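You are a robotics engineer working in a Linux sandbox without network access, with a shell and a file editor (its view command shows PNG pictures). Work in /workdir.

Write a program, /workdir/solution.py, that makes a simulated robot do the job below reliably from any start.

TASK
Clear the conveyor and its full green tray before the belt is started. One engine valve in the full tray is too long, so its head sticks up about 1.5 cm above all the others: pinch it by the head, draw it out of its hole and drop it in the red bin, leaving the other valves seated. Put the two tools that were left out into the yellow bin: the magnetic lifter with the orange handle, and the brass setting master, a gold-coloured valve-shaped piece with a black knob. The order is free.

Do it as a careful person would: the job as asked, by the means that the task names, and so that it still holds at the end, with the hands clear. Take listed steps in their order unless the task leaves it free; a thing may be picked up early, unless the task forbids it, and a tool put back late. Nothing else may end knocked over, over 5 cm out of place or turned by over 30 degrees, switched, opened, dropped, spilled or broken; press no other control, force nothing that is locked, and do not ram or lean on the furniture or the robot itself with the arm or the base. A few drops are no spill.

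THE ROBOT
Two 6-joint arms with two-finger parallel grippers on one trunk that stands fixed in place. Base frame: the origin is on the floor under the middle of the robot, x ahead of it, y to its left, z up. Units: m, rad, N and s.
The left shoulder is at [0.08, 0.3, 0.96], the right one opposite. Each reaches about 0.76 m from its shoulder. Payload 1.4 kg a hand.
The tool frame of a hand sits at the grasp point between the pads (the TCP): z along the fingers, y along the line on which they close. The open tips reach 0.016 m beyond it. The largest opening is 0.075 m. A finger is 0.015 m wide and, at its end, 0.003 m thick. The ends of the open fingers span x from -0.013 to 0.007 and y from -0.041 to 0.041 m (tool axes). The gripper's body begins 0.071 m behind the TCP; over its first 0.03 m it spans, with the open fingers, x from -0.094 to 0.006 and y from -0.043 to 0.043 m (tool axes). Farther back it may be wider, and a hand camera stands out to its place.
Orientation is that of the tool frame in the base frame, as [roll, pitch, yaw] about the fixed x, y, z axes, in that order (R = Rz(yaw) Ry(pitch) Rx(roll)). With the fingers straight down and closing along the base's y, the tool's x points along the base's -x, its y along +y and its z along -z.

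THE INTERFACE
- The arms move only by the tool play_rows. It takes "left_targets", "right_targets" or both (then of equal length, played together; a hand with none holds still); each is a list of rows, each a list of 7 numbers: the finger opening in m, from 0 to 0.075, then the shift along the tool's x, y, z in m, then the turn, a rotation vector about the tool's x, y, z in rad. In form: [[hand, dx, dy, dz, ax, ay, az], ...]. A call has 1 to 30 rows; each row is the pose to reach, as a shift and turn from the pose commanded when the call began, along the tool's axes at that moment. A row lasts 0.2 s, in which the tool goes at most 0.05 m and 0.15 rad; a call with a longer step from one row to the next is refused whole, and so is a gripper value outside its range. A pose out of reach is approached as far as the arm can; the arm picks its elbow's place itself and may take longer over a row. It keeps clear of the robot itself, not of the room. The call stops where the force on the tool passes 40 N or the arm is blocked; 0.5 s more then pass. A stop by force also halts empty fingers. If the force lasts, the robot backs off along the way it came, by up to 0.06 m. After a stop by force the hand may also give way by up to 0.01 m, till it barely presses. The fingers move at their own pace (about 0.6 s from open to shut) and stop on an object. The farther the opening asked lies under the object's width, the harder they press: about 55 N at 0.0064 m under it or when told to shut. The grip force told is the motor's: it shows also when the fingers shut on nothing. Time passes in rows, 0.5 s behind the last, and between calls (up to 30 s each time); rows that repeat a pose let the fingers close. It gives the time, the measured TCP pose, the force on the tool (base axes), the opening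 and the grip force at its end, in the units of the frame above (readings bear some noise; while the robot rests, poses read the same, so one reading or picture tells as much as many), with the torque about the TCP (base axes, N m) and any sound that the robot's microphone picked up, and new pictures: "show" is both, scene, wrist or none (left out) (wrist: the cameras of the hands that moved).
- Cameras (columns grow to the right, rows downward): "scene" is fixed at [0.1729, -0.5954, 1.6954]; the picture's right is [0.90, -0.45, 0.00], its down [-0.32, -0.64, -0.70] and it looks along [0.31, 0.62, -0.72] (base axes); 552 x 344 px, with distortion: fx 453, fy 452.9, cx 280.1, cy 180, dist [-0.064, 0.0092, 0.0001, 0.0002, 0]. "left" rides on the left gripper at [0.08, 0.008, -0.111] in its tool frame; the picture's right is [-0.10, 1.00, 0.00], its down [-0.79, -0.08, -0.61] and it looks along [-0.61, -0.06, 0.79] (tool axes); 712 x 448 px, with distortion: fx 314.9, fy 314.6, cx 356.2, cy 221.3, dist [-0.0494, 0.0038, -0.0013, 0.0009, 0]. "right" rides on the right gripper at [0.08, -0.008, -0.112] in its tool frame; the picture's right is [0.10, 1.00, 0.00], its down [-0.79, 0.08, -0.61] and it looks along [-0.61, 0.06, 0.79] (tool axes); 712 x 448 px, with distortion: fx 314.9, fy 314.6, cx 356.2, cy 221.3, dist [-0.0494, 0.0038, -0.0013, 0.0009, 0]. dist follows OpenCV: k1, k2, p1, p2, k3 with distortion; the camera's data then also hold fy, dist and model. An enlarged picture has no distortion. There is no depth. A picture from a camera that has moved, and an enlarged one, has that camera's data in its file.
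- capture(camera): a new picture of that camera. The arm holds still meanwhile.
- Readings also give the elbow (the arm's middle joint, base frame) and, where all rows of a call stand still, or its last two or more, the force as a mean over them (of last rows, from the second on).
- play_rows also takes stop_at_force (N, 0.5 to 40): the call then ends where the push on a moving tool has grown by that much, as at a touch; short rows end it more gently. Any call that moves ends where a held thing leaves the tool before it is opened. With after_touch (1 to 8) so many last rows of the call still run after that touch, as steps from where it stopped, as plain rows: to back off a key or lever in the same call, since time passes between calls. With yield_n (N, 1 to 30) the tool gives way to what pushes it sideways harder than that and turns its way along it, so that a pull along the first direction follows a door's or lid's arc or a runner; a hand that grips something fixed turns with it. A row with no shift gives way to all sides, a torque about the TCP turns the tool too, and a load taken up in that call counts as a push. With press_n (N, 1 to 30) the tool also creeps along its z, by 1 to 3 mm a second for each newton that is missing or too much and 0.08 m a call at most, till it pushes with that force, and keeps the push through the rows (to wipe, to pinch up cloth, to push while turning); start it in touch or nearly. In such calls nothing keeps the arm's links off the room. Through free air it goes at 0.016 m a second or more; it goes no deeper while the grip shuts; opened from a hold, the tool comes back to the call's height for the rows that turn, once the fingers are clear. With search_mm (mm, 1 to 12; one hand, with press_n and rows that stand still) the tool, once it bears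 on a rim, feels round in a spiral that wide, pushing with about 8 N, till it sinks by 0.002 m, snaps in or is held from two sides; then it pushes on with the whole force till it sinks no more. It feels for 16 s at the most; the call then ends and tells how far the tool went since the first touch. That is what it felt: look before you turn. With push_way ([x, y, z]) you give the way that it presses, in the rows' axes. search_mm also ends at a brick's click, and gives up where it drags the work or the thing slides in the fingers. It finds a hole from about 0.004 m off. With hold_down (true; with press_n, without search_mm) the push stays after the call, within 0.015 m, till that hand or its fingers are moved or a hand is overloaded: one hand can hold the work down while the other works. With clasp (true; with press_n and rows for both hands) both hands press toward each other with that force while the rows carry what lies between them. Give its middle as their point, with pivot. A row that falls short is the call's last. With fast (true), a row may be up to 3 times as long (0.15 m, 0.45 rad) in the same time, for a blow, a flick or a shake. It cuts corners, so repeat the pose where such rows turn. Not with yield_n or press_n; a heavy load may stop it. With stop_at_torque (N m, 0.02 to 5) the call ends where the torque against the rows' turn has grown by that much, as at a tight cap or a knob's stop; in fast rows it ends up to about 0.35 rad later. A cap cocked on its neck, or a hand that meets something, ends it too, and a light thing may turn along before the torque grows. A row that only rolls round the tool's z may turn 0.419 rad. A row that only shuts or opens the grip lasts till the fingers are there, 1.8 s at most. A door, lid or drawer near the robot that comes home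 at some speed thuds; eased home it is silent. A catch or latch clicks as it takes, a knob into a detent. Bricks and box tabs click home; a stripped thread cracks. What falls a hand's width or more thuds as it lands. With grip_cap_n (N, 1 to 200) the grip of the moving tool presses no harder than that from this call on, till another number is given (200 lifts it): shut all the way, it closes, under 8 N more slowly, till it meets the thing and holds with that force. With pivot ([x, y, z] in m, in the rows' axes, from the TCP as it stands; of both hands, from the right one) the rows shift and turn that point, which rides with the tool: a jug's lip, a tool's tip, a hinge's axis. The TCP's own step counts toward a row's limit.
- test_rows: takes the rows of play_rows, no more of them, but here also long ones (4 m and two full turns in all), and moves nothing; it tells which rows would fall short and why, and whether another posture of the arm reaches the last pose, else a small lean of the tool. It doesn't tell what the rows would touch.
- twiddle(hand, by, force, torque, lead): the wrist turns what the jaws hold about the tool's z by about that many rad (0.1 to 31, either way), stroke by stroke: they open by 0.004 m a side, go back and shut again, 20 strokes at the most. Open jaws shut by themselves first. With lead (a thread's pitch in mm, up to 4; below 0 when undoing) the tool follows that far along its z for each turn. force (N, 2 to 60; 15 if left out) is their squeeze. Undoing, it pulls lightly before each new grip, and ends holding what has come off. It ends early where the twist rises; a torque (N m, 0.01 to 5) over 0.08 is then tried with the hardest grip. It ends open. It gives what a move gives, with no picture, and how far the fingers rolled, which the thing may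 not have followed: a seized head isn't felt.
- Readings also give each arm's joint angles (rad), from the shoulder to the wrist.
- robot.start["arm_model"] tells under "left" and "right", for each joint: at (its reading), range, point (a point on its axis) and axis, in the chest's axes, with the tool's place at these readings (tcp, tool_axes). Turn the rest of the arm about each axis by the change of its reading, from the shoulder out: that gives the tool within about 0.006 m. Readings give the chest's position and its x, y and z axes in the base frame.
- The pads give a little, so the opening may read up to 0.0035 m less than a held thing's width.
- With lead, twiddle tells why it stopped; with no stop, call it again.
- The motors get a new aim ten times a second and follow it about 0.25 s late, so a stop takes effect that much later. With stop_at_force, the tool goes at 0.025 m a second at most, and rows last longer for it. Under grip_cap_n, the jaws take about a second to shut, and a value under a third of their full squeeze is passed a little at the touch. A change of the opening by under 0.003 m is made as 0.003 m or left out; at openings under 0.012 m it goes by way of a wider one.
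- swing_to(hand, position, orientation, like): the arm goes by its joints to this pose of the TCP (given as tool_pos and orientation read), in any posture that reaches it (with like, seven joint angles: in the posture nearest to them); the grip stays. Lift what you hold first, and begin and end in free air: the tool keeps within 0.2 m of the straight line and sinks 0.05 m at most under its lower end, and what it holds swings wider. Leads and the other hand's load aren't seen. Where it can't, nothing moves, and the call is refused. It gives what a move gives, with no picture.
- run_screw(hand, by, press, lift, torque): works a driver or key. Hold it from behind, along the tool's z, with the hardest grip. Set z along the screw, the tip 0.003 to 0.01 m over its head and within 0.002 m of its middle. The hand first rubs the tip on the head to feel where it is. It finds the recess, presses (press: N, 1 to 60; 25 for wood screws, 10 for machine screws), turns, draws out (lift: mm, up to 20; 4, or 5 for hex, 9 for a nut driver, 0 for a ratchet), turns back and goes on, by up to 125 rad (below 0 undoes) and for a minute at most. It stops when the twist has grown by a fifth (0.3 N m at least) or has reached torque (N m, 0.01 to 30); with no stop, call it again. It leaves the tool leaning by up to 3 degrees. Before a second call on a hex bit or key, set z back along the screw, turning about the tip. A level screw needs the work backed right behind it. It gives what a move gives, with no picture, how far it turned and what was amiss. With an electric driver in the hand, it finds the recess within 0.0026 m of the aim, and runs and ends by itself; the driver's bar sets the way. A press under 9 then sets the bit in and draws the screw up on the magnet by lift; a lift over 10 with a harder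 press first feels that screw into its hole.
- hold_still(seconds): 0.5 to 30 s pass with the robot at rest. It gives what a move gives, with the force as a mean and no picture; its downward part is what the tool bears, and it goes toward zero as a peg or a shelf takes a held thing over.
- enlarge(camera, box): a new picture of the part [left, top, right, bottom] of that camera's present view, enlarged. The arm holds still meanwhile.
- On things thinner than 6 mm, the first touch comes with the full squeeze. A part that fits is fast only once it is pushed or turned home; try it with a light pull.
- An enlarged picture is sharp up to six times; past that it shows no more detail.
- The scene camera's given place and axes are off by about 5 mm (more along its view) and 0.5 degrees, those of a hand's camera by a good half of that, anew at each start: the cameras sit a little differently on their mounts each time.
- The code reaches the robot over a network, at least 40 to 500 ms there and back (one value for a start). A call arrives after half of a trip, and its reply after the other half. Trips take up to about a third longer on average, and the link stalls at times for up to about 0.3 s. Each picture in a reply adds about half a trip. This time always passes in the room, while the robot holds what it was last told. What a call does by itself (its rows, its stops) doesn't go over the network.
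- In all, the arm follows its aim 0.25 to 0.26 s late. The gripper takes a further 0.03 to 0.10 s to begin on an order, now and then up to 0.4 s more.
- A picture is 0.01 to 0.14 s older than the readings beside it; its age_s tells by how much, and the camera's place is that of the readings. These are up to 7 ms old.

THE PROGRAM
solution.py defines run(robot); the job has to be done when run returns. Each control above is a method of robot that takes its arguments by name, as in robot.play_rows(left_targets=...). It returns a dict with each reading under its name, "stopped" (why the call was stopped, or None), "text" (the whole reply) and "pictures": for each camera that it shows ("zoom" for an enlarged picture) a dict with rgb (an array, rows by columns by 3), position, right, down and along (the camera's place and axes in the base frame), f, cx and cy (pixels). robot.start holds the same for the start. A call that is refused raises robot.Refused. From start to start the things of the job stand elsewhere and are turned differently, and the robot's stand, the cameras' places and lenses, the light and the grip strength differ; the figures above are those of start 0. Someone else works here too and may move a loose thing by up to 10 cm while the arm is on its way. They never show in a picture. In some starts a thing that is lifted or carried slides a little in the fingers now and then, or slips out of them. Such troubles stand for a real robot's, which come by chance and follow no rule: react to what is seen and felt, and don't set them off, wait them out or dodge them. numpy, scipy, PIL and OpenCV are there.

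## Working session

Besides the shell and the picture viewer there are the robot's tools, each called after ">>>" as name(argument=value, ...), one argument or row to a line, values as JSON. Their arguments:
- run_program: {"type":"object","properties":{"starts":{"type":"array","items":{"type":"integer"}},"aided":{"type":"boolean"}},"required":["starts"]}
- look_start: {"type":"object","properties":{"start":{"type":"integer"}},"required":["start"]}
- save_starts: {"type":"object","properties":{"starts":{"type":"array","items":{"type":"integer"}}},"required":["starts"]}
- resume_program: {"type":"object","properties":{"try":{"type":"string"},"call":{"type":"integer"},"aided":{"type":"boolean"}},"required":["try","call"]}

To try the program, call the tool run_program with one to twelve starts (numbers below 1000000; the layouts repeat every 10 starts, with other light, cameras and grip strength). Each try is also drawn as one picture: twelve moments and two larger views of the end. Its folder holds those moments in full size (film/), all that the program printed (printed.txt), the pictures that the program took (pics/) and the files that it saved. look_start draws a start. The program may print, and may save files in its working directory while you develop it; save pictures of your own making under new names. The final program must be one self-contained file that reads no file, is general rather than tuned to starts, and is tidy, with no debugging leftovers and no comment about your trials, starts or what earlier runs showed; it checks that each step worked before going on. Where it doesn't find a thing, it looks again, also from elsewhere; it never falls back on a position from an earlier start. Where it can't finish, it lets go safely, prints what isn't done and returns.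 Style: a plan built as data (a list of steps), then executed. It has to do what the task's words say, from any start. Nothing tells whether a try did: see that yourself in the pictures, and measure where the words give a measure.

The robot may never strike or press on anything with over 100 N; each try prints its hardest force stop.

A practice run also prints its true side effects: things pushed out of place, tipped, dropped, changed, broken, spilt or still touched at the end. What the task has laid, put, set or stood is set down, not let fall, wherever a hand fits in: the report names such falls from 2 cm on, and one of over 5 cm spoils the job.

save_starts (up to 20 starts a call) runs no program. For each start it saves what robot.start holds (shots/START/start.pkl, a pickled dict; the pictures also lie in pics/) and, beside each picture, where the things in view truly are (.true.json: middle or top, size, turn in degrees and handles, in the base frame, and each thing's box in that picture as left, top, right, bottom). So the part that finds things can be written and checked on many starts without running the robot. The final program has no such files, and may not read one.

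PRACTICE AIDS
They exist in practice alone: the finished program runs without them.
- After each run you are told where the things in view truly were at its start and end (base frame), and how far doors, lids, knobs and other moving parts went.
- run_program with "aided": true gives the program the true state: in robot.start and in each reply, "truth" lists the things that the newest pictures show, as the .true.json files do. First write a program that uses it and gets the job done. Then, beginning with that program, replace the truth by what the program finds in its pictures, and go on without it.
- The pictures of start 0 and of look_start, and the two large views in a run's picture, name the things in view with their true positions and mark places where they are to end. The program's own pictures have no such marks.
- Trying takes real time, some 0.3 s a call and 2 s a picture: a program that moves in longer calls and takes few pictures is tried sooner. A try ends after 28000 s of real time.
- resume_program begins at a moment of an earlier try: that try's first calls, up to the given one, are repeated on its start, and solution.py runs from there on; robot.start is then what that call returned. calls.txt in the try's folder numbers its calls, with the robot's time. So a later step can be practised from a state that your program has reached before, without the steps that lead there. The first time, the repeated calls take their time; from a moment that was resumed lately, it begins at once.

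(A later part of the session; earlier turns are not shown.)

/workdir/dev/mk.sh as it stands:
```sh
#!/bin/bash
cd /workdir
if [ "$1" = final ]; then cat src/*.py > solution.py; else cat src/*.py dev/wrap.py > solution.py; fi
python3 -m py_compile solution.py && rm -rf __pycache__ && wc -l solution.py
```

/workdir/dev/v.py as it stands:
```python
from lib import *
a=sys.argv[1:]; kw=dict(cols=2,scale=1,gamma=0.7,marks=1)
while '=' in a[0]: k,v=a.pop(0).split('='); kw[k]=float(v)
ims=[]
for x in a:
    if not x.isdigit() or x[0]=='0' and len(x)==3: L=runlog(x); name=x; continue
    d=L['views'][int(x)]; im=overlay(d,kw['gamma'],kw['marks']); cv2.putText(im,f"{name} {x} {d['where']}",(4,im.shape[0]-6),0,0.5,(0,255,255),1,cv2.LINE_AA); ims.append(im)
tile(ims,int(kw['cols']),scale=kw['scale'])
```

>>> run_program(
  starts=[25,29,30,31],
  aided=true,
)

```text
start 25: the program ran to its end; ended at 571 s after 154 calls; force stops 0; side effects: master was dropped, not set down; brass setting master was let fall 7 cm into its place; picture: runs/017_start25/film.png
truly, at the start (base frame, m): long engine valve middle [0.582, -0.288, 0.881], turned -180.0 degrees; reject bin middle [0.488, 0.079, 0.835], turned -90.0 degrees; brass setting master middle [0.468, 0.218, 0.814], turned 180.0 degrees; rework bin middle [0.608, 0.08, 0.835], turned -90.0 degrees; magnetic lifter middle [0.59, 0.277, 0.814], turned 180.0 degrees; engine valve middle [0.372, -0.453, 0.882], turned 180.0 degrees; engine valve middle [0.372, -0.5, 0.882], turned -180.0 degrees; engine valve middle [0.372, -0.406, 0.882], turned 180.0 degrees; engine valve middle [0.395, -0.476, 0.882], turned 180.0 degrees; engine valve middle [0.395, -0.429, 0.882], turned -180.0 degrees;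 engine valve middle [0.372, -0.547, 0.882], turned 180.0 degrees; engine valve middle [0.372, -0.359, 0.882], turned -180.0 degrees; engine valve middle [0.395, -0.523, 0.882], turned -180.0 degrees; engine valve middle [0.395, -0.382, 0.882], turned -180.0 degrees; engine valve middle [0.419, -0.453, 0.882], turned 180.0 degrees; engine valve middle [0.419, -0.5, 0.882], turned 180.0 degrees
truly, at the end (base frame, m): long engine valve middle [0.487, 0.1, 0.817], turned 47.0 degrees; reject bin middle [0.488, 0.077, 0.835], turned -89.0 degrees; brass setting master middle [0.553, 0.135, 0.814], turned -158.0 degrees; rework bin middle [0.616, 0.082, 0.835], turned -92.0 degrees; magnetic lifter middle [0.637, 0.079, 0.818], turned 89.0 degrees; engine valve middle [0.372, -0.5, 0.882], turned -180.0 degrees; engine valve middle [0.372, -0.453, 0.882], turned 180.0 degrees; engine valve middle [0.395, -0.476, 0.882], turned 180.0 degrees; engine valve middle [0.372, -0.547, 0.882], turned 180.0 degrees; engine valve middle [0.372, -0.406, 0.882], turned 180.0 degrees; engine valve middle [0.395, -0.523, 0.882], turned -180.0 degrees; engine valve middle [0.395, -0.429, 0.882], turned -180.0 degrees; engine valve middle [0.419, -0.5, 0.882], turned 180.0 degrees; engine valve middle [0.419, -0.453, 0.882], turned 180.0 degrees; engine valve middle [0.395, -0.57, 0.882], turned -180.0 degrees; engine valve middle [0.395, -0.382, 0.882], turned -180.0 degrees
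[27] put the lifter into the yellow bin: the magnetic lifter slipped out of the fingers
[68] put the master into the yellow bin: the brass setting master slipped out of the fingers
[70] put the master into the yellow bin: the brass setting master lies where the fingers cannot take it
[72] put the master into the yellow bin: the brass setting master lies where the fingers cannot take it
[74] put the master into the yellow bin: the brass setting master lies where the fingers cannot take it
[76] put the master into the yellow bin: the brass setting master lies where the fingers cannot take it
[78] put the master into the yellow bin: the brass setting master lies where the fingers cannot take it
[105] drop the long valve into the red bin: the long valve slipped out of the fingers
[154] not done: put the master into the yellow bin

start 29: the program ran to its end; ended at 668 s after 165 calls; force stops 0; side effects: master was dropped, not set down; brass setting master was let fall 8 cm into its place; picture: runs/017_start29/film.png
truly, at the start (base frame, m): long engine valve middle [0.582, -0.238, 0.881], turned -180.0 degrees; reject bin middle [0.488, 0.129, 0.835], turned -90.0 degrees; brass setting master middle [0.468, 0.268, 0.814], turned 180.0 degrees; rework bin middle [0.608, 0.13, 0.835], turned -90.0 degrees; magnetic lifter middle [0.59, 0.327, 0.814], turned 180.0 degrees; engine valve middle [0.372, -0.45, 0.882], turned -180.0 degrees; engine valve middle [0.372, -0.497, 0.882], turned 180.0 degrees; engine valve middle [0.372, -0.403, 0.882], turned 180.0 degrees; engine valve middle [0.395, -0.473, 0.882], turned -180.0 degrees; engine valve middle [0.395, -0.426, 0.882], turned 180.0 degrees; engine valve middle [0.395, -0.52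, 0.882], turned -180.0 degrees; engine valve middle [0.372, -0.356, 0.882], turned 180.0 degrees; engine valve middle [0.395, -0.379, 0.882], turned -180.0 degrees; engine valve middle [0.419, -0.45, 0.882], turned 180.0 degrees; engine valve middle [0.419, -0.497, 0.882], turned -180.0 degrees; engine valve middle [0.419, -0.403, 0.882], turned 180.0 degrees
truly, at the end (base frame, m): long engine valve middle [0.5, 0.13, 0.817], turned -22.0 degrees; reject bin middle [0.488, 0.127, 0.835], turned -89.0 degrees; brass setting master middle [0.588, 0.116, 0.818], turned 155.0 degrees; rework bin middle [0.609, 0.13, 0.835], turned -90.0 degrees; magnetic lifter middle [0.637, 0.133, 0.818], turned 8.0 degrees; engine valve middle [0.372, -0.497, 0.882], turned 180.0 degrees; engine valve middle [0.372, -0.45, 0.882], turned -180.0 degrees; engine valve middle [0.395, -0.473, 0.882], turned -180.0 degrees; engine valve middle [0.395, -0.52, 0.882], turned -180.0 degrees; engine valve middle [0.372, -0.403, 0.882], turned 180.0 degrees; engine valve middle [0.395, -0.426, 0.882], turned 180.0 degrees; engine valve middle [0.419, -0.497, 0.882], turned -180.0 degrees; engine valve middle [0.419, -0.45, 0.882], turned 180.0 degrees; engine valve middle [0.395, -0.379, 0.882], turned 180.0 degrees; engine valve middle [0.372, -0.356, 0.882], turned 180.0 degrees; engine valve middle [0.442, -0.52, 0.882], turned 180.0 degrees
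[33] put the lifter into the yellow bin: the magnetic lifter slipped out of the fingers
[75] put the master into the yellow bin: the brass setting master slipped out of the fingers
[77] put the master into the yellow bin: the brass setting master lies where the fingers cannot take it
[79] put the master into the yellow bin: the brass setting master lies where the fingers cannot take it
[81] put the master into the yellow bin: the brass setting master lies where the fingers cannot take it
[83] put the master into the yellow bin: the brass setting master lies where the fingers cannot take it
[85] put the master into the yellow bin: the brass setting master lies where the fingers cannot take it
[123] drop the long valve into the red bin: the long valve slipped out of the fingers
[165] not done: put the master into the yellow bin

start 30: the program ran to its end; ended at 1176 s after 313 calls; force stops 0; side effects: brass setting master was let fall 4 cm into its place; picture: runs/017_start30/film.png
truly, at the start (base frame, m): long engine valve middle [0.582, -0.288, 0.881], turned -180.0 degrees; reject bin middle [0.488, 0.079, 0.835], turned -90.0 degrees; brass setting master middle [0.468, 0.218, 0.814], turned 180.0 degrees; rework bin middle [0.61, 0.09, 0.835], turned 88.0 degrees; magnetic lifter middle [0.59, 0.277, 0.814], turned 180.0 degrees; engine valve middle [0.372, -0.453, 0.882], turned 180.0 degrees; engine valve middle [0.372, -0.5, 0.882], turned -180.0 degrees; engine valve middle [0.372, -0.406, 0.882], turned 180.0 degrees; engine valve middle [0.395, -0.476, 0.882], turned 180.0 degrees; engine valve middle [0.395, -0.429, 0.882], turned -180.0 degrees; engine valve middle [0.395, -0.523, 0.882], turned -180.0 degrees; engine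 valve middle [0.372, -0.359, 0.882], turned -180.0 degrees; engine valve middle [0.395, -0.382, 0.882], turned -180.0 degrees; engine valve middle [0.419, -0.453, 0.882], turned 180.0 degrees; engine valve middle [0.419, -0.5, 0.882], turned 180.0 degrees; engine valve middle [0.419, -0.406, 0.882], turned -180.0 degrees
truly, at the end (base frame, m): long engine valve middle [0.563, -0.025, 0.813], turned 119.0 degrees; reject bin middle [0.487, 0.071, 0.835], turned -90.0 degrees; brass setting master middle [0.598, 0.098, 0.818], turned 178.0 degrees; rework bin middle [0.612, 0.089, 0.835], turned 85.0 degrees; magnetic lifter middle [0.614, 0.086, 0.818], turned 73.0 degrees; engine valve middle [0.373, -0.483, 0.882], turned -179.0 degrees; engine valve middle [0.373, -0.53, 0.882], turned -180.0 degrees; engine valve middle [0.372, -0.436, 0.882], turned -179.0 degrees; engine valve middle [0.396, -0.506, 0.882], turned -179.0 degrees; engine valve middle [0.396, -0.459, 0.882], turned -180.0 degrees; engine valve middle [0.373, -0.577, 0.882], turned -179.0 degrees; engine valve middle [0.396, -0.553, 0.882], turned -180.0 degrees; engine valve middle [0.372, -0.389, 0.882], turned -180.0 degrees; engine valve middle [0.419, -0.482, 0.882], turned -179.0 degrees; engine valve middle [0.395, -0.412, 0.882], turned -179.0 degrees; engine valve middle [0.419, -0.435, 0.882], turned -180.0 degrees
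truly, parts that move: leak tester flap turns from 0 (shut) to 100 (open) degrees: 100 at the start, 100 to 100 on the way, 100 at the end
[26] put the lifter into the yellow bin: the magnetic lifter slipped out of the fingers
[44] put the lifter into the yellow bin: the magnetic lifter slipped out of the fingers
[87] put the master into the yellow bin: the brass setting master is no longer where it was seen
[98] put the master into the yellow bin: the brass setting master is no longer where it was seen
[147] put the master into the yellow bin: the brass setting master slipped out of the fingers
[214] drop the long valve into the red bin: the long valve slipped out of the fingers
[245] drop the long valve into the red bin: something is in the right hand's way
[246] drop the long valve into the red bin: the right arm fell short of its aim
[280] drop the long valve into the red bin: something is in the right hand's way
[281] drop the long valve into the red bin: the right arm fell short of its aim
[311] drop the long valve into the red bin: something is in the right hand's way
[312] take the right hand away: the right arm fell short of its aim
[313] not done: drop the long valve into the red bin

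start 31: the program ran to its end; ended at 563 s after 116 calls; force stops 0; side effects: master was dropped, not set down; magnet lifter was dropped, not set down; brass setting master was let fall 9 cm into its place; magnetic lifter was let fall 10 cm into its place; picture: runs/017_start31/film.png
truly, at the start (base frame, m): long engine valve middle [0.582, -0.288, 0.881], turned -180.0 degrees; reject bin middle [0.488, 0.079, 0.835], turned -90.0 degrees; brass setting master middle [0.468, 0.218, 0.814], turned 180.0 degrees; rework bin middle [0.611, 0.104, 0.835], turned 87.0 degrees; magnetic lifter middle [0.59, 0.277, 0.814], turned 180.0 degrees; engine valve middle [0.372, -0.453, 0.882], turned 180.0 degrees; engine valve middle [0.372, -0.5, 0.882], turned -180.0 degrees; engine valve middle [0.372, -0.406, 0.882], turned 180.0 degrees; engine valve middle [0.395, -0.476, 0.882], turned 180.0 degrees; engine valve middle [0.372, -0.547, 0.882], turned 180.0 degrees; engine valve middle [0.395, -0.429, 0.882], turned -180.0 degrees; engine valve middle [0.372, -0.359, 0.882], turned -180.0 degrees; engine valve middle [0.395, -0.523, 0.882], turned -180.0 degrees; engine valve middle [0.395, -0.382, 0.882], turned -180.0 degrees; engine valve middle [0.419, -0.453, 0.882], turned 180.0 degrees; engine valve middle [0.419, -0.5, 0.882], turned 180.0 degrees
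truly, at the end (base frame, m): long engine valve middle [0.523, -0.129, 0.935], turned 180.0 degrees; reject bin middle [0.488, 0.077, 0.835], turned -89.0 degrees; brass setting master middle [0.62, 0.11, 0.818], turned -176.0 degrees; rework bin middle [0.612, 0.102, 0.835], turned 86.0 degrees; magnetic lifter middle [0.599, 0.096, 0.818], turned 18.0 degrees; engine valve middle [0.372, -0.5, 0.882], turned -180.0 degrees; engine valve middle [0.372, -0.453, 0.882], turned 180.0 degrees; engine valve middle [0.372, -0.547, 0.882], turned 180.0 degrees; engine valve middle [0.395, -0.476, 0.882], turned 180.0 degrees; engine valve middle [0.395, -0.523, 0.882], turned -180.0 degrees; engine valve middle [0.372, -0.406, 0.882], turned 180.0 degrees; engine valve middle [0.395, -0.429, 0.882], turned -180.0 degrees; engine valve middle [0.419, -0.5, 0.882], turned 180.0 degrees; engine valve middle [0.395, -0.57, 0.882], turned -180.0 degrees; engine valve middle [0.419, -0.453, 0.882], turned 180.0 degrees; engine valve middle [0.419, -0.547, 0.882], turned -180.0 degrees
[30] put the lifter into the yellow bin: the magnetic lifter slipped out of the fingers
[32] put the lifter into the yellow bin: the magnetic lifter lies where the fingers cannot take it
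[34] put the lifter into the yellow bin: the magnetic lifter lies where the fingers cannot take it
[36] put the lifter into the yellow bin: the magnetic lifter lies where the fingers cannot take it
[38] put the lifter into the yellow bin: the magnetic lifter lies where the fingers cannot take it
[40] put the lifter into the yellow bin: the magnetic lifter lies where the fingers cannot take it
[56] put the master into the yellow bin: the brass setting master slipped out of the fingers
[58] put the master into the yellow bin: the brass setting master lies where the fingers cannot take it
[60] put the master into the yellow bin: the brass setting master lies where the fingers cannot take it
[62] put the master into the yellow bin: the brass setting master lies where the fingers cannot take it
[64] put the master into the yellow bin: the brass setting master lies where the fingers cannot take it
[66] put the master into the yellow bin: the brass setting master lies where the fingers cannot take it
[97] drop the long valve into the red bin: the long valve slipped out of the fingers
[116] not done: put the lifter into the yellow bin; put the master into the yellow bin
```

```bash
cd /workdir; dev/mk.sh; grep -v settle runs/017_start31/dbg.txt | cut -c1-190 | tail -75
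```

```text
1514 solution.py
[ 66  364.4] plan_release [ 0.0478 -0.0046  1.0659 -0.0009 -0.0315  0.0072] z [ 0.44 -0.4  -0.81] 7.87
[ 66  364.4] PRINT put the master into the yellow bin: the brass setting master lies where the fingers cannot take it
[ 70  398.2] view 28 calibrate>look_at [ 0.4185 -0.2958  1.0634] 0.0751
[ 70  398.2] lock (97, array([-0.4,  1. ,  0.1]), array([-0.14, -0.05, -0.12]))
[ 70  398.2] offsets [ 0.   -0.   -0.01 -0.09 -1.32  1.44] [-19.7  -1.   -0.9] misfit 0.02
[ 72  405.9] view 29 calibrate>look_at [ 0.4158 -0.3369  1.0604] 0.0751
[ 72  405.9] lock (81, array([0. , 0.4, 0.1]), array([-0.05, -0.01, -0.04]))
[ 72  405.9] offsets [ 0.15 -0.32 -0.15  0.21 -1.27  1.59] [-16.4  -1.4  -2.2] misfit 0.56
[ 75  416.4] view 30 calibrate>look_at [ 0.4131 -0.256   1.0539] 0.0751
[ 75  416.4] lock (66, array([0.2, 0.3, 0.4]), array([-0.  ,  0.04, -0.06]))
[ 75  416.4] offsets [-0.15 -0.8  -0.16  1.   -1.33  1.38] [-13.5  -1.1  -5. ] misfit 0.87
[ 75  416.4] camera_offset [1.9 3.5 1.2]
[ 75  416.4] offsets [-0.67 -0.27 -0.08  0.36 -1.44  0.75] [-16.    0.2  -0.5] misfit 0.48
[ 75  416.4] miscount [0. 0. 0.]
[ 77  426.0] view 31 reject>find_long_valve>look_at [ 0.4523 -0.3448  1.0475] 0.0751
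[ 77  426.0] lock (90, array([ 0.7,  1. , -0.6]), array([ 0.13, -0.05,  0.16]))
[ 77  426.0] holes 78 seated of 160 raised [ 0.567 -0.288]
[ 79  433.0] view 32 reject>find_long_valve>look_at [ 0.4437 -0.1764  1.0278] 0.0751
[ 79  433.0] lock (52, array([ 0.4, -0.5,  1.3]), array([-0.14,  0.4 , -0.31]))
[ 79  433.0] holes 34 seated of 160 raised
[ 81  439.1] view 33 reject>find_long_valve>look_at [ 0.5465 -0.2122  1.0419] 0.0751
[ 81  439.1] lock (50, array([ 0.2,  0.7, -1.9]), array([-0.02,  0.25,  0.5 ]))
[ 81  439.1] holes 34 seated of 160 raised [ 0.567 -0.288]
[ 82  442.0] grip 0.044 -> 0.044 0.1
[ 85  445.5] view 34 reject>draw [ 0.5597 -0.2883  0.9904] 0.044
[ 85  445.5] lock (57, array([ 0.4,  0. , -2.8]), array([0.09, 0.22, 0.07]))
[ 87  448.1] view 35 reject>draw [ 0.5622 -0.2897  0.9691] 0.044
[ 87  448.1] lock (41, array([ 0.3,  1.1, -1.7]), array([0.14, 0.34, 0.17]))
[ 88  450.1]   truth green parts tray [0.547, -0.347, 0.881] 180.0 0
[ 89  450.9] view 36 reject>draw [ 0.56   -0.2895  0.9462] 0.044
[ 89  450.9] lock (22, array([-0.1,  1.2, -1.8]), array([-0.09, -0.06,  0.02]))
[ 90  453.1] grip 0 -> 0.0259 50.8
[ 91  454.9]   truth long engine valve [0.581, -0.288, 0.913] -180.0 1
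[ 92  456.8]   truth long engine valve [0.583, -0.288, 0.943] -180.0 1
[ 93  459.2]   truth long engine valve [0.585, -0.288, 0.986] -180.0 1
[ 94  460.4]   truth long engine valve [0.571, -0.289, 0.989] -180.0 3
[ 94  460.4] plan_release [ 3.3088  0.5029 -1.625   0.0069 -0.0024  0.    ] z [-0.1   0.43 -0.9 ] 5.78
[ 95  466.6]   truth long engine valve [0.519, -0.132, 1.012] 163.0 30
[ 96  468.0]   truth long engine valve [0.523, -0.129, 0.935] 180.0 81
[ 97  469.6] SABOTAGE long valve [0.5204, -0.1562, 1.0687] 0.0
[ 97  469.6] PRINT drop the long valve into the red bin: the long valve slipped out of the fingers
[ 99  473.6] view 37 reject>find_long_valve>look_at [ 0.4559 -0.3428  1.0396] 0.0
[ 99  473.6] lock (98, array([ 0.7,  1.5, -1.7]), array([ 0.25, -0.08,  0.04]))
[ 99  473.6] holes 0 seated of 1 raised
[101  480.3] view 38 reject>find_long_valve>look_at [ 0.4419 -0.1771  1.0302] 0.0
[101  480.3] lock (54, array([ 0.2, -0.4,  1.7]), array([-0.22,  0.35, -0.35]))
[101  480.3] holes 0 seated of 1 raised
[103  486.3] view 39 reject>find_long_valve>look_at [ 0.5467 -0.2119  1.0412] 0.0
[103  486.3] lock (51, array([ 0.2, -0.1, -1.5]), array([0.06, 0.18, 0.48]))
[103  486.3] holes 0 seated of 1 raised
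[105  493.4] view 40 reject>find_long_valve>look_at [ 0.437  -0.501   1.0228] 0.0
[105  493.4] lock (50, array([1.7, 2.4, 0.7]), array([-0.03,  0.17, -0.07]))
[105  493.4] holes 0 seated of 1 raised
[107  499.6] view 41 reject>find_long_valve>look_at [ 0.5462 -0.4546  1.0498] 0.0
[107  499.6] lock (49, array([ 0.6,  1.6, -1.6]), array([ 0.5 , -0.  , -0.06]))
[107  499.6] holes 0 seated of 1 raised
[109  504.7] view 42 reject>find_long_valve>look_at [ 0.3578 -0.3527  1.0328] 0.0
[109  504.7] lock (92, array([-0.1,  0.1, -0.5]), array([ 0.07, -0.15, -0.24]))
[109  504.7] holes 0 seated of 1 raised
[112  513.7] view 43 reject>stow>find_rod>outlooks [ 0.4345 -0.146   1.088 ] 0.0
[112  513.7] fit_bin 0 [0.4723 0.0819 1.564  0.0014] 0.73
[112  513.7] fit_bin 2 [ 0.6031  0.1161  1.4833 -0.0036] 0.64
[112  513.7] fit_rod long v [ 0.5197 -0.0244  0.8135 -1.548   0.102 ] 0.33
[112  513.7] fit_rod long v [ 0.4339  0.078   0.8182 -1.5343  0.167 ] 0.3
[112  513.7] lock (39, array([ 3.3, -5.9,  2.1]), array([ 0.6 ,  0.94, -0.57]))
[112  513.7] fit_rod long v [ 0.5034 -0.1928  0.9366  1.4306  0.1129] 0.35
[114  539.8] view 44 reject>stow>find_rod>outlooks [ 0.4502 -0.0857  1.0016] 0.0
[114  539.8] fit_bin 0 [0.4704 0.0812 1.5732 0.0029] 0.87
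[114  539.8] fit_bin 2 [ 0.6021  0.1159  1.5116 -0.0033] 0.74
[114  539.8] fit_rod long v [0.3666 0.203  0.8135 1.6646 0.102 ] 0.25
[114  539.8] fit_rod long v [ 0.4329  0.0694  0.8204 -1.5384  0.102 ] 0.4
[114  539.8] fit_rod long v [ 0.4327  0.0699  0.8181 -1.5305  0.1475] 0.37
[114  539.8] lock (21, array([ 3.9, -1.1, -0.4]), array([-0.55,  1.21, -0.4 ]))
[114  539.8] fit_rod long v [ 0.5072 -0.1739  0.9363  1.7531  0.1304] 0.39
[116  563.3] PRINT not done: put the lifter into the yellow bin; put the master into the yellow bin
```

```bash
cd /workdir; grep -v "settle\|fit_bin" runs/017_start30/dbg.txt | cut -c1-170 | sed -n '20,175p'
```

```text
[  7   26.2] offsets [-0.14 -0.16 -0.05  0.92  0.75  3.86] [-1.8  3.4 -3.8] misfit 0.42
[  7   26.2] miscount [0. 0. 0.]
[  8   26.2] view 4 survey  
[  8   26.2] fit_rod magnet [0.5912 0.2841 0.814  1.5854 0.    ] 0.47
[  8   26.2] fit_rod magnet [ 0.5904  0.2817  0.8172  1.5516 -0.0937] 0.56
[  8   26.2] fit_rod brass  [0.4673 0.2206 0.8145 1.5518 0.108 ] 0.37
[  8   26.2] fit_rod brass  [ 0.5963  0.012   0.8316 -2.9416  0.2586] 0.27
[  9   26.2] view 5 survey>find_bins  
[ 11   47.8] view 6 survey>find_bins>outlooks [0.4974 0.0764 0.9922] 0.0749
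[ 13   53.1] view 7 stow>find_rod>outlooks [0.5493 0.2495 0.9913] 0.0749
[ 13   53.1] fit_rod magnet [0.5866 0.2855 0.814  1.579  0.    ] 0.69
[ 13   53.1] fit_rod magnet [0.5865 0.2843 0.8167 1.586  0.1138] 0.65
[ 13   53.1] fit_rod brass  [0.4651 0.227  0.8145 1.575  0.108 ] 0.36
[ 13   53.1] fit_rod brass  [0.4661 0.2255 0.818  1.5994 0.0425] 0.34
[ 13   53.1] plan_grasp left [ 0.052   0.0092  0.0096 -0.0691 -1.      0.0423] 3.38
[ 13   53.1] plan_release [-0.1615 -0.     -1.9003 -0.0004 -0.01    0.0042] z [ 0.32 -0.07 -0.95] 2.64
[ 13   53.1] plan_grasp left [ 0.0628  0.0097 -0.0029 -0.0836  1.      0.0461] 2.91
[ 13   53.1] plan_release [ 2.9131 -0.0012  1.9089  0.0004 -0.0096 -0.0047] z [ 0.32 -0.08 -0.94] 5.32
[ 14   72.0] grip 0.0423 -> 0.0419 0.1
[ 18   83.5] view 8 stow>pick [0.5734 0.2745 0.8866] 0.0419
[ 18   83.5] fit_rod magnet [0.5841 0.2814 0.814  1.5579 0.    ] 0.55
[ 21   88.2] view 9 stow>pick [0.58   0.2725 0.8456] 0.0419
[ 21   88.2] fit_rod magnet [0.5843 0.2796 0.814  1.5563 0.    ] 0.56
[ 24   92.0] view 10 stow>pick [0.5836 0.2687 0.8217] 0.0419
[ 24   92.0] fit_rod magnet [0.5848 0.2784 0.814  1.553  0.    ] 0.53
[ 25   94.3] grip 0 -> 0.0198 55.1
[ 26   96.4]   truth magnetic lifter [0.57, 0.27, 0.814] -90.0 90
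[ 26   96.4] STOPPED stopped in row 6 (left hand): the held thing left the tool; the commanded pose is now the measured one
[ 26   96.4] PRINT put the lifter into the yellow bin: the magnetic lifter slipped out of the fingers
[ 29  101.6] view 11 stow>find_rod>outlooks [0.5427 0.3052 0.9963] 0.0
[ 29  101.6] fit_rod magnet [0.5642 0.2752 0.814  1.5431 0.    ] 0.67
[ 29  101.6] fit_rod magnet [ 0.5641  0.2757  0.8165  1.5411 -0.0851] 0.61
[ 29  101.6] fit_rod brass  [0.4639 0.2211 0.8145 1.5723 0.108 ] 0.45
[ 29  101.6] fit_rod brass  [0.464  0.2211 0.815  1.5971 0.0321] 0.46
[ 29  101.6] plan_grasp left [ 0.0655  0.0076  0.003   0.0001 -1.      0.048 ] 1.31
[ 29  101.6] plan_release [ 0.1569 -0.0005 -1.8934 -0.0004 -0.0167 -0.0056] z [ 0.32  0.03 -0.95] 2.93
[ 29  101.6] plan_grasp left [ 0.0664  0.0078 -0.0028 -0.009   1.      0.0476] 1.43
[ 29  101.6] plan_release [-0.0867  0.0019  1.1314 -0.0004 -0.0183 -0.0068] z [ 0.42 -0.06 -0.91] 3.25
[ 30  122.4] grip 0.0476 -> 0.0475 0.0
[ 34  133.8] view 12 stow>pick [0.5699 0.2807 0.8883] 0.0475
[ 34  133.8] fit_rod magnet [0.566  0.2756 0.814  1.5369 0.    ] 0.57
[ 36  137.3] view 13 stow>pick [0.5649 0.2813 0.8472] 0.0475
[ 36  137.3] fit_rod magnet [0.5661 0.2755 0.814  1.5335 0.    ] 0.63
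[ 38  140.4] view 14 stow>pick [0.5653 0.2815 0.8204] 0.0475
[ 38  140.4] fit_rod magnet [0.5662 0.2752 0.814  1.5359 0.    ] 0.63
[ 39  142.7] grip 0 -> 0.0198 55.5
[ 40  145.2]   truth magnetic lifter [0.574, 0.269, 0.882] -110.0 94
[ 41  146.1] view 15 stow>pick [0.5693 0.2805 0.8921] 0.0195
[ 41  146.1] fit_rod magnet [-0.007   0.0079  0.0001 -0.0072 -0.0028] 0.51
[ 41  146.1] load [-0.007  -0.0001  0.0079] [ 1.      0.0028 -0.0072] world [0.5697 0.2733 0.8843]
[ 41  146.1] plan_release [ 2.953   0.003   1.9047  0.0007 -0.0104 -0.0057] z [ 0.32 -0.07 -0.94] 5.8
[ 42  152.3]   truth magnetic lifter [0.552, 0.228, 0.91] -48.0 103
[ 43  153.9]   truth magnetic lifter [0.593, 0.223, 0.814] 151.0 90
[ 44  155.4] SABOTAGE magnetic lifter [0.5466, 0.2303, 0.9224] 0.0
[ 44  155.4] PRINT put the lifter into the yellow bin: the magnetic lifter slipped out of the fingers
[ 46  161.1] view 16 stow>find_rod>outlooks [0.4995 0.198  0.982 ] 0.0
[ 46  161.1] fit_rod magnet [0.5896 0.2287 0.814  2.5996 0.    ] 0.75
[ 46  161.1] fit_rod magnet [0.5899 0.2282 0.817  2.6076 0.0722] 0.71
[ 46  161.1] fit_rod brass  [0.4658 0.2223 0.8145 1.5784 0.108 ] 0.56
[ 46  161.1] fit_rod brass  [ 0.4677  0.224   0.8338  1.6279 -0.2875] 0.4
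[ 46  161.1] plan_grasp left [ 0.0803  0.0124  0.0364  0.2699 -1.      0.0319] 67.0
[ 46  161.1] plan_release [ 0.1756  0.0046 -1.8007 -0.0005 -0.0114  0.0017] z [ 0.23 -0.   -0.97] 2.54
[ 46  161.1] plan_grasp left [ 0.0737  0.0104 -0.2869  0.0654  1.      0.0378] 7.49
[ 46  161.1] plan_release [-0.3272  0.004   1.2431 -0.0004 -0.0078  0.0043] z [ 0.18 -0.37 -0.91] 2.58
[ 47  185.8] grip 0.0378 -> 0.038 0.0
[ 50  192.0] view 17 stow>pick [0.5632 0.2386 0.8891] 0.038
[ 50  192.0] fit_rod magnet [0.5874 0.2292 0.814  2.6046 0.    ] 0.61
[ 52  195.5] view 18 stow>pick [0.5759 0.2372 0.8521] 0.038
[ 52  195.5] fit_rod magnet [0.5882 0.2285 0.814  2.6013 0.    ] 0.6
[ 59  203.4] view 19 stow>pick [0.5749 0.2376 0.8224] 0.038
[ 59  203.4] fit_rod magnet [0.5884 0.2284 0.814  2.5928 0.    ] 0.55
[ 60  205.5]   truth magnetic lifter [0.594, 0.225, 0.814] -123.0 90
[ 60  205.5] grip 0 -> 0.0195 55.2
[ 61  207.5]   truth magnetic lifter [0.571, 0.227, 0.888] -58.0 88
[ 62  208.4] view 20 stow>pick [0.5525 0.2407 0.8961] 0.0195
[ 62  208.4] fit_rod magnet [-0.0158  0.0132 -0.0006 -0.3332 -0.0148] 0.42
[ 62  208.4] load [-0.0158  0.0006  0.0132] [ 0.9449  0.0148 -0.327 ] world [0.5685 0.2311 0.8874]
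[ 62  208.4] plan_release [-0.2488 -0.0005  1.2809 -0.0004 -0.0017 -0.0065] z [ 0.16 -0.4  -0.9 ] 3.17
[ 63  215.7]   truth magnetic lifter [0.59, 0.113, 0.915] 159.0 92
[ 64  216.8]   truth magnetic lifter [0.588, 0.109, 0.912] 157.0 92
[ 65  217.8]   truth magnetic lifter [0.586, 0.108, 0.908] 156.0 93
[ 66  218.8] view 21 stow>put [0.5856 0.1278 0.9143] 0.0195
[ 66  218.8] fit_rod magnet [-0.015   0.0155 -0.0001 -0.3739 -0.0078] 0.36
[ 66  218.8] load [-0.0158  0.0006  0.0132] [ 0.9449  0.0148 -0.327 ] world [0.5825 0.1086 0.9076]
[ 66  218.8] plan_release [-0.2383  0.0006  1.2761 -0.0004 -0.0003 -0.0066] z [ 0.19 -0.38 -0.9 ] 2.86
[ 67  225.3]   truth magnetic lifter [0.59, 0.098, 0.899] 158.0 93
[ 68  226.3]   truth magnetic lifter [0.592, 0.095, 0.895] 160.0 93
[ 69  227.2] view 22 stow>put [0.59   0.1151 0.9018] 0.0195
[ 69  227.2] fit_rod magnet [-0.0157  0.0145 -0.0002 -0.332  -0.0091] 0.32
[ 69  227.2] load [-0.0158  0.0006  0.0132] [ 0.9449  0.0148 -0.327 ] world [0.5882 0.0957 0.895 ]
[ 70  231.8]   truth magnetic lifter [0.611, 0.088, 0.828] 160.0 93
[ 71  232.7]   truth magnetic lifter [0.61, 0.088, 0.824] 160.0 92
[ 72  233.7] view 23 stow>put [0.6096 0.1083 0.8308] 0.0195
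[ 73  237.4]   truth magnetic lifter [0.615, 0.086, 0.818] 74.0 90
[ 73  237.4] grip 0.0295 -> 0.0294 0.1
[ 76  243.5] view 24 stow>find_rod>outlooks [0.5455 0.0774 0.9887] 0.0294
[ 76  243.5] fit_rod magnet [0.609  0.0922 0.8204 1.2141 0.    ] 0.53
[ 76  243.5] fit_rod magnet [0.6093 0.0912 0.8169 1.2282 0.1137] 0.49
[ 76  243.5] fit_rod brass  [0.4681 0.222  0.8145 1.5981 0.108 ] 0.63
[ 76  243.5] fit_rod brass  [ 0.4734  0.2271  0.8351  1.7098 -0.3231] 0.38
[ 78  261.1] view 25 stow>find_rod>outlooks [0.4316 0.1936 0.9977] 0.0294
[ 78  261.1] fit_rod brass  [0.4652 0.2235 0.8145 1.5787 0.108 ] 0.58
[ 78  261.1] fit_rod brass  [ 0.4651  0.2228  0.8214  1.5666 -0.0372] 0.51
[ 78  261.1] plan_grasp left [ 0.0714  0.0067  0.0592  0.0018 -1.      0.0327] 1.86
[ 78  261.1] plan_release [-0.1894  0.0853 -1.7843  0.003   0.017  -0.0056] z [ 0.21 -0.02 -0.98] 7.08
[ 78  261.1] plan_grasp left [ 0.0779  0.006  -0.1241  0.0064  1.      0.0356] 2.2
[ 78  261.1] plan_release [-0.0825 -0.1075  1.366   0.0042  0.0163  0.0025] z [ 0.17 -0.25 -0.95] 9.05
[ 79  278.9] grip 0.0327 -> 0.0323 0.1
[ 83  290.8] view 26 stow>pick [0.4663 0.2335 0.8928] 0.0323
[ 83  290.8] fit_rod brass  [0.4632 0.2173 0.8145 1.5808 0.108 ] 0.51
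[ 85  294.2] view 27 stow>pick [0.4632 0.228  0.8495] 0.0323
[ 85  294.2] fit_rod brass  [0.4621 0.2139 0.8145 1.579  0.108 ] 0.41
[ 87  297.3] view 28 stow>pick [0.4626 0.2216 0.8234] 0.0323
[ 87  297.3] fit_rod brass  [0.463  0.2113 0.8145 1.575  0.108 ] 0.26
[ 87  297.3] PRINT put the master into the yellow bin: the brass setting master is no longer where it was seen
[ 90  303.6] view 29 stow>find_rod>outlooks [0.4418 0.2617 0.9971] 0.0323
[ 90  303.6] fit_rod brass  [0.4619 0.2192 0.8145 1.5762 0.108 ] 0.48
[ 90  303.6] fit_rod brass  [0.4618 0.2188 0.8162 1.5766 0.1099] 0.44
[ 90  303.6] plan_grasp left [ 0.0713  0.0069  0.0587  0.0085 -1.      0.0304] 2.41
[ 90  303.6] plan_release [-0.1793  0.0274 -1.7714  0.0049  0.017  -0.0035] z [ 0.19 -0.07 -0.98] 5.33
[ 90  303.6] plan_grasp left [ 0.0769  0.0063 -0.1733  0.0006  1.      0.0296] 2.69
[ 90  303.6] plan_release [-0.2133 -0.0044  1.0656 -0.0036  0.0183  0.0026] z [ 0.42 -0.29 -0.86] 26.93
[ 91  322.1] grip 0.0304 -> 0.0294 0.1
[ 94  326.4] view 30 stow>pick [0.4632 0.2273 0.8949] 0.0294
[ 94  326.4] fit_rod brass  [0.4624 0.2157 0.8145 1.5748 0.108 ] 0.48
[ 96  329.9] view 31 stow>pick [0.4631 0.2252 0.8475] 0.0294
[ 96  329.9] fit_rod brass  [0.4624 0.2136 0.8145 1.5753 0.108 ] 0.36
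[ 98  333.1] view 32 stow>pick [0.4634 0.2222 0.8238] 0.0294
[ 98  333.1] fit_rod brass  [0.4627 0.2115 0.8145 1.573  0.108 ] 0.28
[ 98  333.1] PRINT put the master into the yellow bin: the brass setting master is no longer where it was seen
[101  339.7] view 33 stow>find_rod>outlooks [0.4415 0.2626 0.9954] 0.0294
[101  339.7] fit_rod brass  [0.4627 0.2193 0.8145 1.5799 0.108 ] 0.37
[103  350.5] view 34 stow>find_rod>outlooks [0.4951 0.2802 0.9942] 0.0294
[103  350.5] fit_rod brass  [0.4631 0.2203 0.8145 1.5861 0.108 ] 0.35
[105  361.1] view 35 stow>find_rod>outlooks [0.4487 0.2585 0.9904] 0.0294
[105  361.1] fit_rod brass  [0.4611 0.2169 0.8145 1.5735 0.108 ] 0.34
[107  372.6] view 36 stow>find_rod>outlooks [0.3988 0.3087 0.9929] 0.0294
[107  372.6] fit_rod brass  [0.4599 0.219  0.8145 1.5817 0.108 ] 0.32
[107  372.6] fit_rod brass  [ 0.459   0.2191  0.8208  1.5573 -0.0786] 0.27
[109  382.8] view 37 stow>find_rod>outlooks [0.4372 0.2597 0.9977] 0.0294
[109  382.8] fit_rod brass  [0.4619 0.2178 0.8145 1.5741 0.108 ] 0.35
[109  382.8] fit_rod brass  [ 0.4617  0.2173  0.8185  1.5669 -0.025 ] 0.28
[111  394.2] view 38 stow>find_rod>outlooks [0.4298 0.2113 0.994 ] 0.0294
[112  405.3]   truth leak tester flap [0.827, 0.21, 1.016] None None
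[113  406.3] view 39 stow>find_rod>outlooks [0.6    0.21   0.9875] 0.0294
[113  406.3] fit_rod brass  [0.4667 0.2199 0.8145 1.5797 0.108 ] 0.39
[115  419.3] view 40 stow>find_rod>outlooks [0.5956 0.0971 0.9825] 0.0294
[117  431.6] view 41 stow>find_rod>outlooks [0.5617 0.0892 0.9737] 0.0294
[119  443.3] view 42 stow>find_rod>outlooks [0.4878 0.1049 0.9929] 0.0294
[121  456.3] view 43 stow>find_rod>outlooks [0.6027 0.1904 0.9915] 0.0294
[121  456.3] fit_rod brass  [0.4674 0.2184 0.8145 1.5989 0.108 ] 0.35
[121  456.3] fit_rod brass  [ 0.4689  0.2187  0.8205  1.6545 -0.1017] 0.26
[123  468.6] view 44 stow>find_rod>outlooks [0.4806 0.2576 0.987 ] 0.0294
[123  468.6] fit_rod brass  [0.4624 0.219  0.8145 1.59   0.108 ] 0.34
[125  479.2] view 45 stow>find_rod>outlooks [0.4423 0.2597 0.9923] 0.0294
[125  479.2] fit_rod brass  [0.4627 0.2193 0.8145 1.5759 0.108 ] 0.36
```

```bash
cd /workdir/dev; python3 v.py marks=0 017_start30 26 27 28 33; grep -v "settle\|fit_bin" ../runs/017_start30/dbg.txt | cut -c1-170 | sed -n '176,400p' | grep -v "lock\|holes" | tail -120
```

```text
[163  618.5] fit_rod brass  [-0.0228  0.0096  0.0011 -0.1429 -0.0133] 0.34
[163  618.5] load [-0.0207 -0.      0.0103] [ 0.9931  0.     -0.1175] world [0.5362 0.1533 0.9009]
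[163  618.5] plan_release [ 2.8462  0.2275  1.8105  0.0061  0.0181 -0.005 ] z [ 0.19 -0.18 -0.97] 17.44
[164  625.9]   truth brass setting master [0.534, 0.138, 0.943] -71.0 100
[165  629.3]   truth brass setting master [0.566, 0.107, 0.929] -11.0 93
[166  630.2]   truth brass setting master [0.567, 0.104, 0.928] -11.0 93
[167  631.2] view 58 stow>put [0.5596 0.0908 0.9179] 0.0033
[167  631.2] fit_rod brass  [-0.0182  0.0091 -0.0006 -0.1247  0.0304] 0.32
[167  631.2] load [-0.0207 -0.      0.0103] [ 0.9931  0.     -0.1175] world [0.5682 0.1085 0.9058]
[168  636.0]   truth brass setting master [0.587, 0.094, 0.859] -12.0 93
[169  637.0]   truth brass setting master [0.589, 0.093, 0.86] -12.0 93
[171  638.9] view 59 stow>put [0.5816 0.0782 0.8495] 0.0033
[172  642.4]   truth brass setting master [0.599, 0.098, 0.818] -179.0 83
[172  642.4] grip 0.0133 -> 0.0132 0.1
[175  648.5] view 60 stow>find_rod>outlooks [0.5629 0.1465 0.99  ] 0.0132
[175  648.5] fit_rod brass  [ 0.5964  0.1074  0.8193 -1.9038  0.108 ] 0.34
[175  648.5] fit_rod brass  [ 0.5657  0.0688  0.8512 -2.2438  0.794 ] 0.28
[177  660.3] view 61 stow>find_rod>outlooks [0.5448 0.1985 0.9894] 0.0132
[177  660.3] fit_rod brass  [0.5934 0.0914 0.8189 1.2106 0.108 ] 0.28
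[177  660.3] fit_rod brass  [0.6355 0.1351 0.8501 1.5244 0.7202] 0.27
[179  671.5] view 62 stow>find_rod>outlooks [0.562  0.1443 1.0004] 0.0132
[179  671.5] fit_rod brass  [ 0.5954  0.1063  0.8205 -1.8999  0.108 ] 0.39
[179  671.5] fit_rod brass  [ 0.5666  0.0721  0.8521 -2.2129  0.7723] 0.3
[181  684.8] view 63 stow>find_rod>outlooks [0.5364 0.0951 0.9837] 0.0132
[181  684.8] fit_rod brass  [ 0.5992  0.1052  0.82   -1.9652  0.108 ] 0.3
[183  697.7] view 64 stow>find_rod>outlooks [0.5695 0.1611 0.9934] 0.0132
[183  697.7] fit_rod brass  [ 0.5957  0.1078  0.8187 -1.8925  0.108 ] 0.41
[183  697.7] fit_rod brass  [ 0.5951  0.1069  0.8215 -1.8678 -0.0965] 0.36
[186  716.8] view 65 calibrate>look_at [ 0.4308 -0.2979  1.0611] 0.0749
[186  716.8] offsets [ 0.02 -0.   -0.01 -0.4  -1.84 -0.88] [-4.5 -2.6 -0.5] misfit 0.02
[188  725.5] view 66 calibrate>look_at [ 0.4264 -0.3501  1.0567] 0.0749
[188  725.5] offsets [-0.15 -0.21 -0.05 -0.19 -2.15 -1.11] [-3.5 -1.  -1.4] misfit 0.41
[191  737.2] view 67 calibrate>look_at [ 0.4178 -0.2395  1.0537] 0.0749
[191  737.2] offsets [-0.42 -0.1  -0.12 -0.12 -2.01 -1.41] [-3.1  1.1 -0.5] misfit 0.59
[191  737.2] camera_offset [ 0.2 -0.7  2.4]
[191  737.2] offsets [-0.33  0.15 -0.08 -0.41 -2.   -1.31] [-5.2  0.9  3.2] misfit 0.57
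[191  737.2] miscount [0. 0. 0.]
[193  746.6] view 68 reject>find_long_valve>look_at [ 0.4664 -0.3342  1.0448] 0.0749
[195  754.2] view 69 reject>find_long_valve>look_at [ 0.4546 -0.1753  1.029 ] 0.0749
[197  760.7] view 70 reject>find_long_valve>look_at [ 0.5679 -0.2261  1.0402] 0.0749
[198  763.6] grip 0.044 -> 0.0439 0.0
[201  767.2] view 71 reject>draw [ 0.5749 -0.2843  0.9909] 0.0439
[202  769.2]   truth green parts tray [0.547, -0.347, 0.881] 180.0 0
[203  770.1] view 72 reject>draw [ 0.575  -0.2849  0.9654] 0.0439
[206  773.9] view 73 reject>draw [ 0.5748 -0.2855  0.9468] 0.0439
[207  775.8] grip 0 -> 0.0261 55.6
[208  777.7]   truth long engine valve [0.581, -0.288, 0.907] 179.0 1
[209  779.7]   truth long engine valve [0.583, -0.289, 0.948] 179.0 1
[210  782.2]   truth long engine valve [0.583, -0.289, 0.987] 179.0 1
[211  783.6]   truth long engine valve [0.571, -0.289, 0.991] 179.0 2
[211  783.6] plan_release [ 3.7162  0.5464 -0.7311  0.0162  0.0023 -0.0003] z [ 0.1   0.65 -0.75] 5.79
[212  790.2]   truth long engine valve [0.512, -0.026, 0.989] -179.0 40
[213  792.2]   truth long engine valve [0.563, -0.025, 0.813] 119.0 84
[214  793.8] SABOTAGE long valve [0.5244, -0.059, 1.0379] 0.0
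[214  793.8] PRINT drop the long valve into the red bin: the long valve slipped out of the fingers
[216  798.6] view 74 reject>find_long_valve>look_at [ 0.4719 -0.3305  1.0336] 0.0
[218  805.6] view 75 reject>find_long_valve>look_at [ 0.4492 -0.1743  1.0314] 0.0
[220  812.4] view 76 reject>find_long_valve>look_at [ 0.5655 -0.2263  1.0412] 0.0
[222  819.6] view 77 reject>find_long_valve>look_at [ 0.4483 -0.501   1.024 ] 0.0
[224  826.1] view 78 reject>find_long_valve>look_at [ 0.56   -0.4555  1.0449] 0.0
[226  831.6] view 79 reject>find_long_valve>look_at [ 0.3697 -0.3394  1.0343] 0.0
[229  841.0] view 80 reject>stow>find_rod>outlooks [ 0.4611 -0.0376  0.9898] 0.0
[229  841.0] fit_rod long v [ 0.5549 -0.015   0.8135 -2.6892  0.102 ] 0.39
[229  841.0] fit_rod long v [ 0.5505 -0.0175  0.8179  0.4288  0.1504] 0.34
[231  859.2] view 81 reject>stow>find_rod>outlooks [ 0.5271 -0.0847  0.9993] 0.0
[231  859.2] fit_rod long v [ 0.5442 -0.0219  0.8135 -2.6367  0.102 ] 0.38
[231  859.2] fit_rod long v [ 0.5603 -0.0173  0.8186  0.3776  0.186 ] 0.31
[233  876.8] view 82 reject>stow>find_rod>outlooks [ 0.4863 -0.015   0.9957] 0.0
[233  876.8] fit_rod long v [ 0.556  -0.0152  0.8135 -2.6893  0.102 ] 0.4
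[233  876.8] fit_rod long v [ 0.3806  0.1922  0.8214 -1.4361  0.2004] 0.33
[233  876.8] fit_rod long v [ 0.3743 -0.1669  0.9384  1.1643  0.1073] 0.26
[233  876.8] plan_grasp right [ 0.059   0.0111  0.1828  0.1402 -1.      0.0356] 142.86
[233  876.8] plan_release [ 0.2042  0.2217 -2.0519 -0.0021 -0.0154  0.0001] z [ 0.44  0.12 -0.89] 2.86
[233  876.8] plan_grasp right [ 0.076   0.0088 -0.4818  0.106   1.      0.0176] 12.82
[233  876.8] plan_release [ 2.7824  0.0704  1.6075  0.0031 -0.007   0.    ] z [ 0.16  0.37 -0.92] 0.84
[234  899.9] grip 0.0176 -> 0.0182 0.0
[238  908.5] view 83 reject>stow>pick [ 0.524  -0.0298  0.8879] 0.0182
[238  908.5] fit_rod long v [ 0.5594 -0.017   0.8135 -2.7436  0.102 ] 0.4
[243  915.0] view 84 reject>stow>pick [ 0.5345 -0.0275  0.8576] 0.0182
[243  915.0] fit_rod long v [ 0.5606 -0.0194  0.8135 -2.7054  0.102 ] 0.44
[245  918.4] PRINT drop the long valve into the red bin: something is in the right hand's way
[246  919.9] PRINT drop the long valve into the red bin: the right arm fell short of its aim
[249  927.5] view 85 reject>find_long_valve>look_at [ 0.4709 -0.3353  1.0457] 0.0182
[251  934.3] view 86 reject>find_long_valve>look_at [ 0.45   -0.1757  1.0319] 0.0182
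[253  940.8] view 87 reject>find_long_valve>look_at [ 0.5653 -0.2256  1.0418] 0.0182
[255  947.8] view 88 reject>find_long_valve>look_at [ 0.4488 -0.5018  1.0253] 0.0182
[257  953.9] view 89 reject>find_long_valve>look_at [ 0.5593 -0.4564  1.0424] 0.0182
[259  959.1] view 90 reject>find_long_valve>look_at [ 0.3718 -0.3388  1.0361] 0.0182
[262  968.5] view 91 reject>stow>find_rod>outlooks [ 0.4963 -0.0099  0.9941] 0.0182
[262  968.5] fit_rod long v [ 0.5549 -0.014   0.8135 -2.6841  0.102 ] 0.39
[262  968.5] fit_rod long v [ 0.3797 -0.0349  0.8189  1.4643  0.2518] 0.34
[264  984.5] view 92 reject>stow>find_rod>outlooks [ 0.5272 -0.0817  0.9956] 0.0182
[264  984.5] fit_rod long v [ 0.5543 -0.0153  0.8135  0.4481  0.102 ] 0.4
[264  984.5] fit_rod long v [ 0.5586 -0.0144  0.8165  0.4049  0.1355] 0.36
[266 1001.8] view 93 reject>stow>find_rod>outlooks [ 0.4917 -0.0086  1.001 ] 0.0182
[266 1001.8] fit_rod long v [ 0.5434 -0.0205  0.8135 -2.6937  0.102 ] 0.33
[266 1001.8] fit_rod long v [ 0.5782 -0.0156  0.8288  0.4359  0.3594] 0.3
[268 1018.1] view 94 reject>stow>find_rod>outlooks [0.5236 0.019  0.9815] 0.0182
[268 1018.1] fit_rod long v [ 0.5565 -0.0125  0.8135 -2.7101  0.102 ] 0.4
[268 1018.1] fit_rod long v [0.6619 0.3996 0.8242 1.5983 0.0847] 0.38
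[268 1018.1] plan_grasp right [ 0.0569  0.0095  0.1912  0.1146 -1.      0.021 ] 116.91
[268 1018.1] plan_release [ 0.265   0.2533 -1.9904 -0.0014 -0.0121  0.0002] z [ 0.37  0.15 -0.92] 2.95
[268 1018.1] plan_grasp right [ 0.0824  0.0076 -0.4562  0.0543  1.      0.0176] 11.67
[268 1018.1] plan_release [ 2.9131  0.1046  1.8492  0.0029 -0.0151 -0.0015] z [ 0.31  0.29 -0.9 ] 1.22
[269 1039.6] grip 0.0176 -> 0.0182 0.2
[273 1048.3] view 95 reject>stow>pick [ 0.5185 -0.0296  0.8896] 0.0182
[273 1048.3] fit_rod long v [ 0.5581 -0.0176  0.8135 -2.7445  0.102 ] 0.38
[278 1054.7] view 96 reject>stow>pick [ 0.5304 -0.0274  0.8582] 0.0182
[278 1054.7] fit_rod long v [ 0.5596 -0.0181  0.8135 -2.7295  0.102 ] 0.46
[280 1058.0] PRINT drop the long valve into the red bin: something is in the right hand's way
[281 1059.6] PRINT drop the long valve into the red bin: the right arm fell short of its aim
[284 1066.6] view 97 reject>find_long_valve>look_at [ 0.4714 -0.3379  1.046 ] 0.0182
[286 1073.9] view 98 reject>find_long_valve>look_at [ 0.4481 -0.1737  1.0299] 0.0182
[288 1080.5] view 99 reject>find_long_valve>look_at [ 0.5646 -0.225   1.043 ] 0.0182
[290 1087.9] view 100 reject>find_long_valve>look_at [ 0.4516 -0.5032  1.0249] 0.0182
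[292 1094.3] view 101 reject>find_long_valve>look_at [ 0.5606 -0.4557  1.0417] 0.0182
[294 1099.6] view 102 reject>find_long_valve>look_at [ 0.3698 -0.3389  1.0349] 0.0182
[297 1109.5] view 103 reject>stow>find_rod>outlooks [ 0.4949 -0.0062  0.9883] 0.0182
[297 1109.5] fit_rod long v [ 0.5535 -0.0153  0.8135 -2.6801  0.102 ] 0.39
[297 1109.5] fit_rod long v [ 0.5491 -0.0177  0.8311  0.4492  0.3937] 0.36
```

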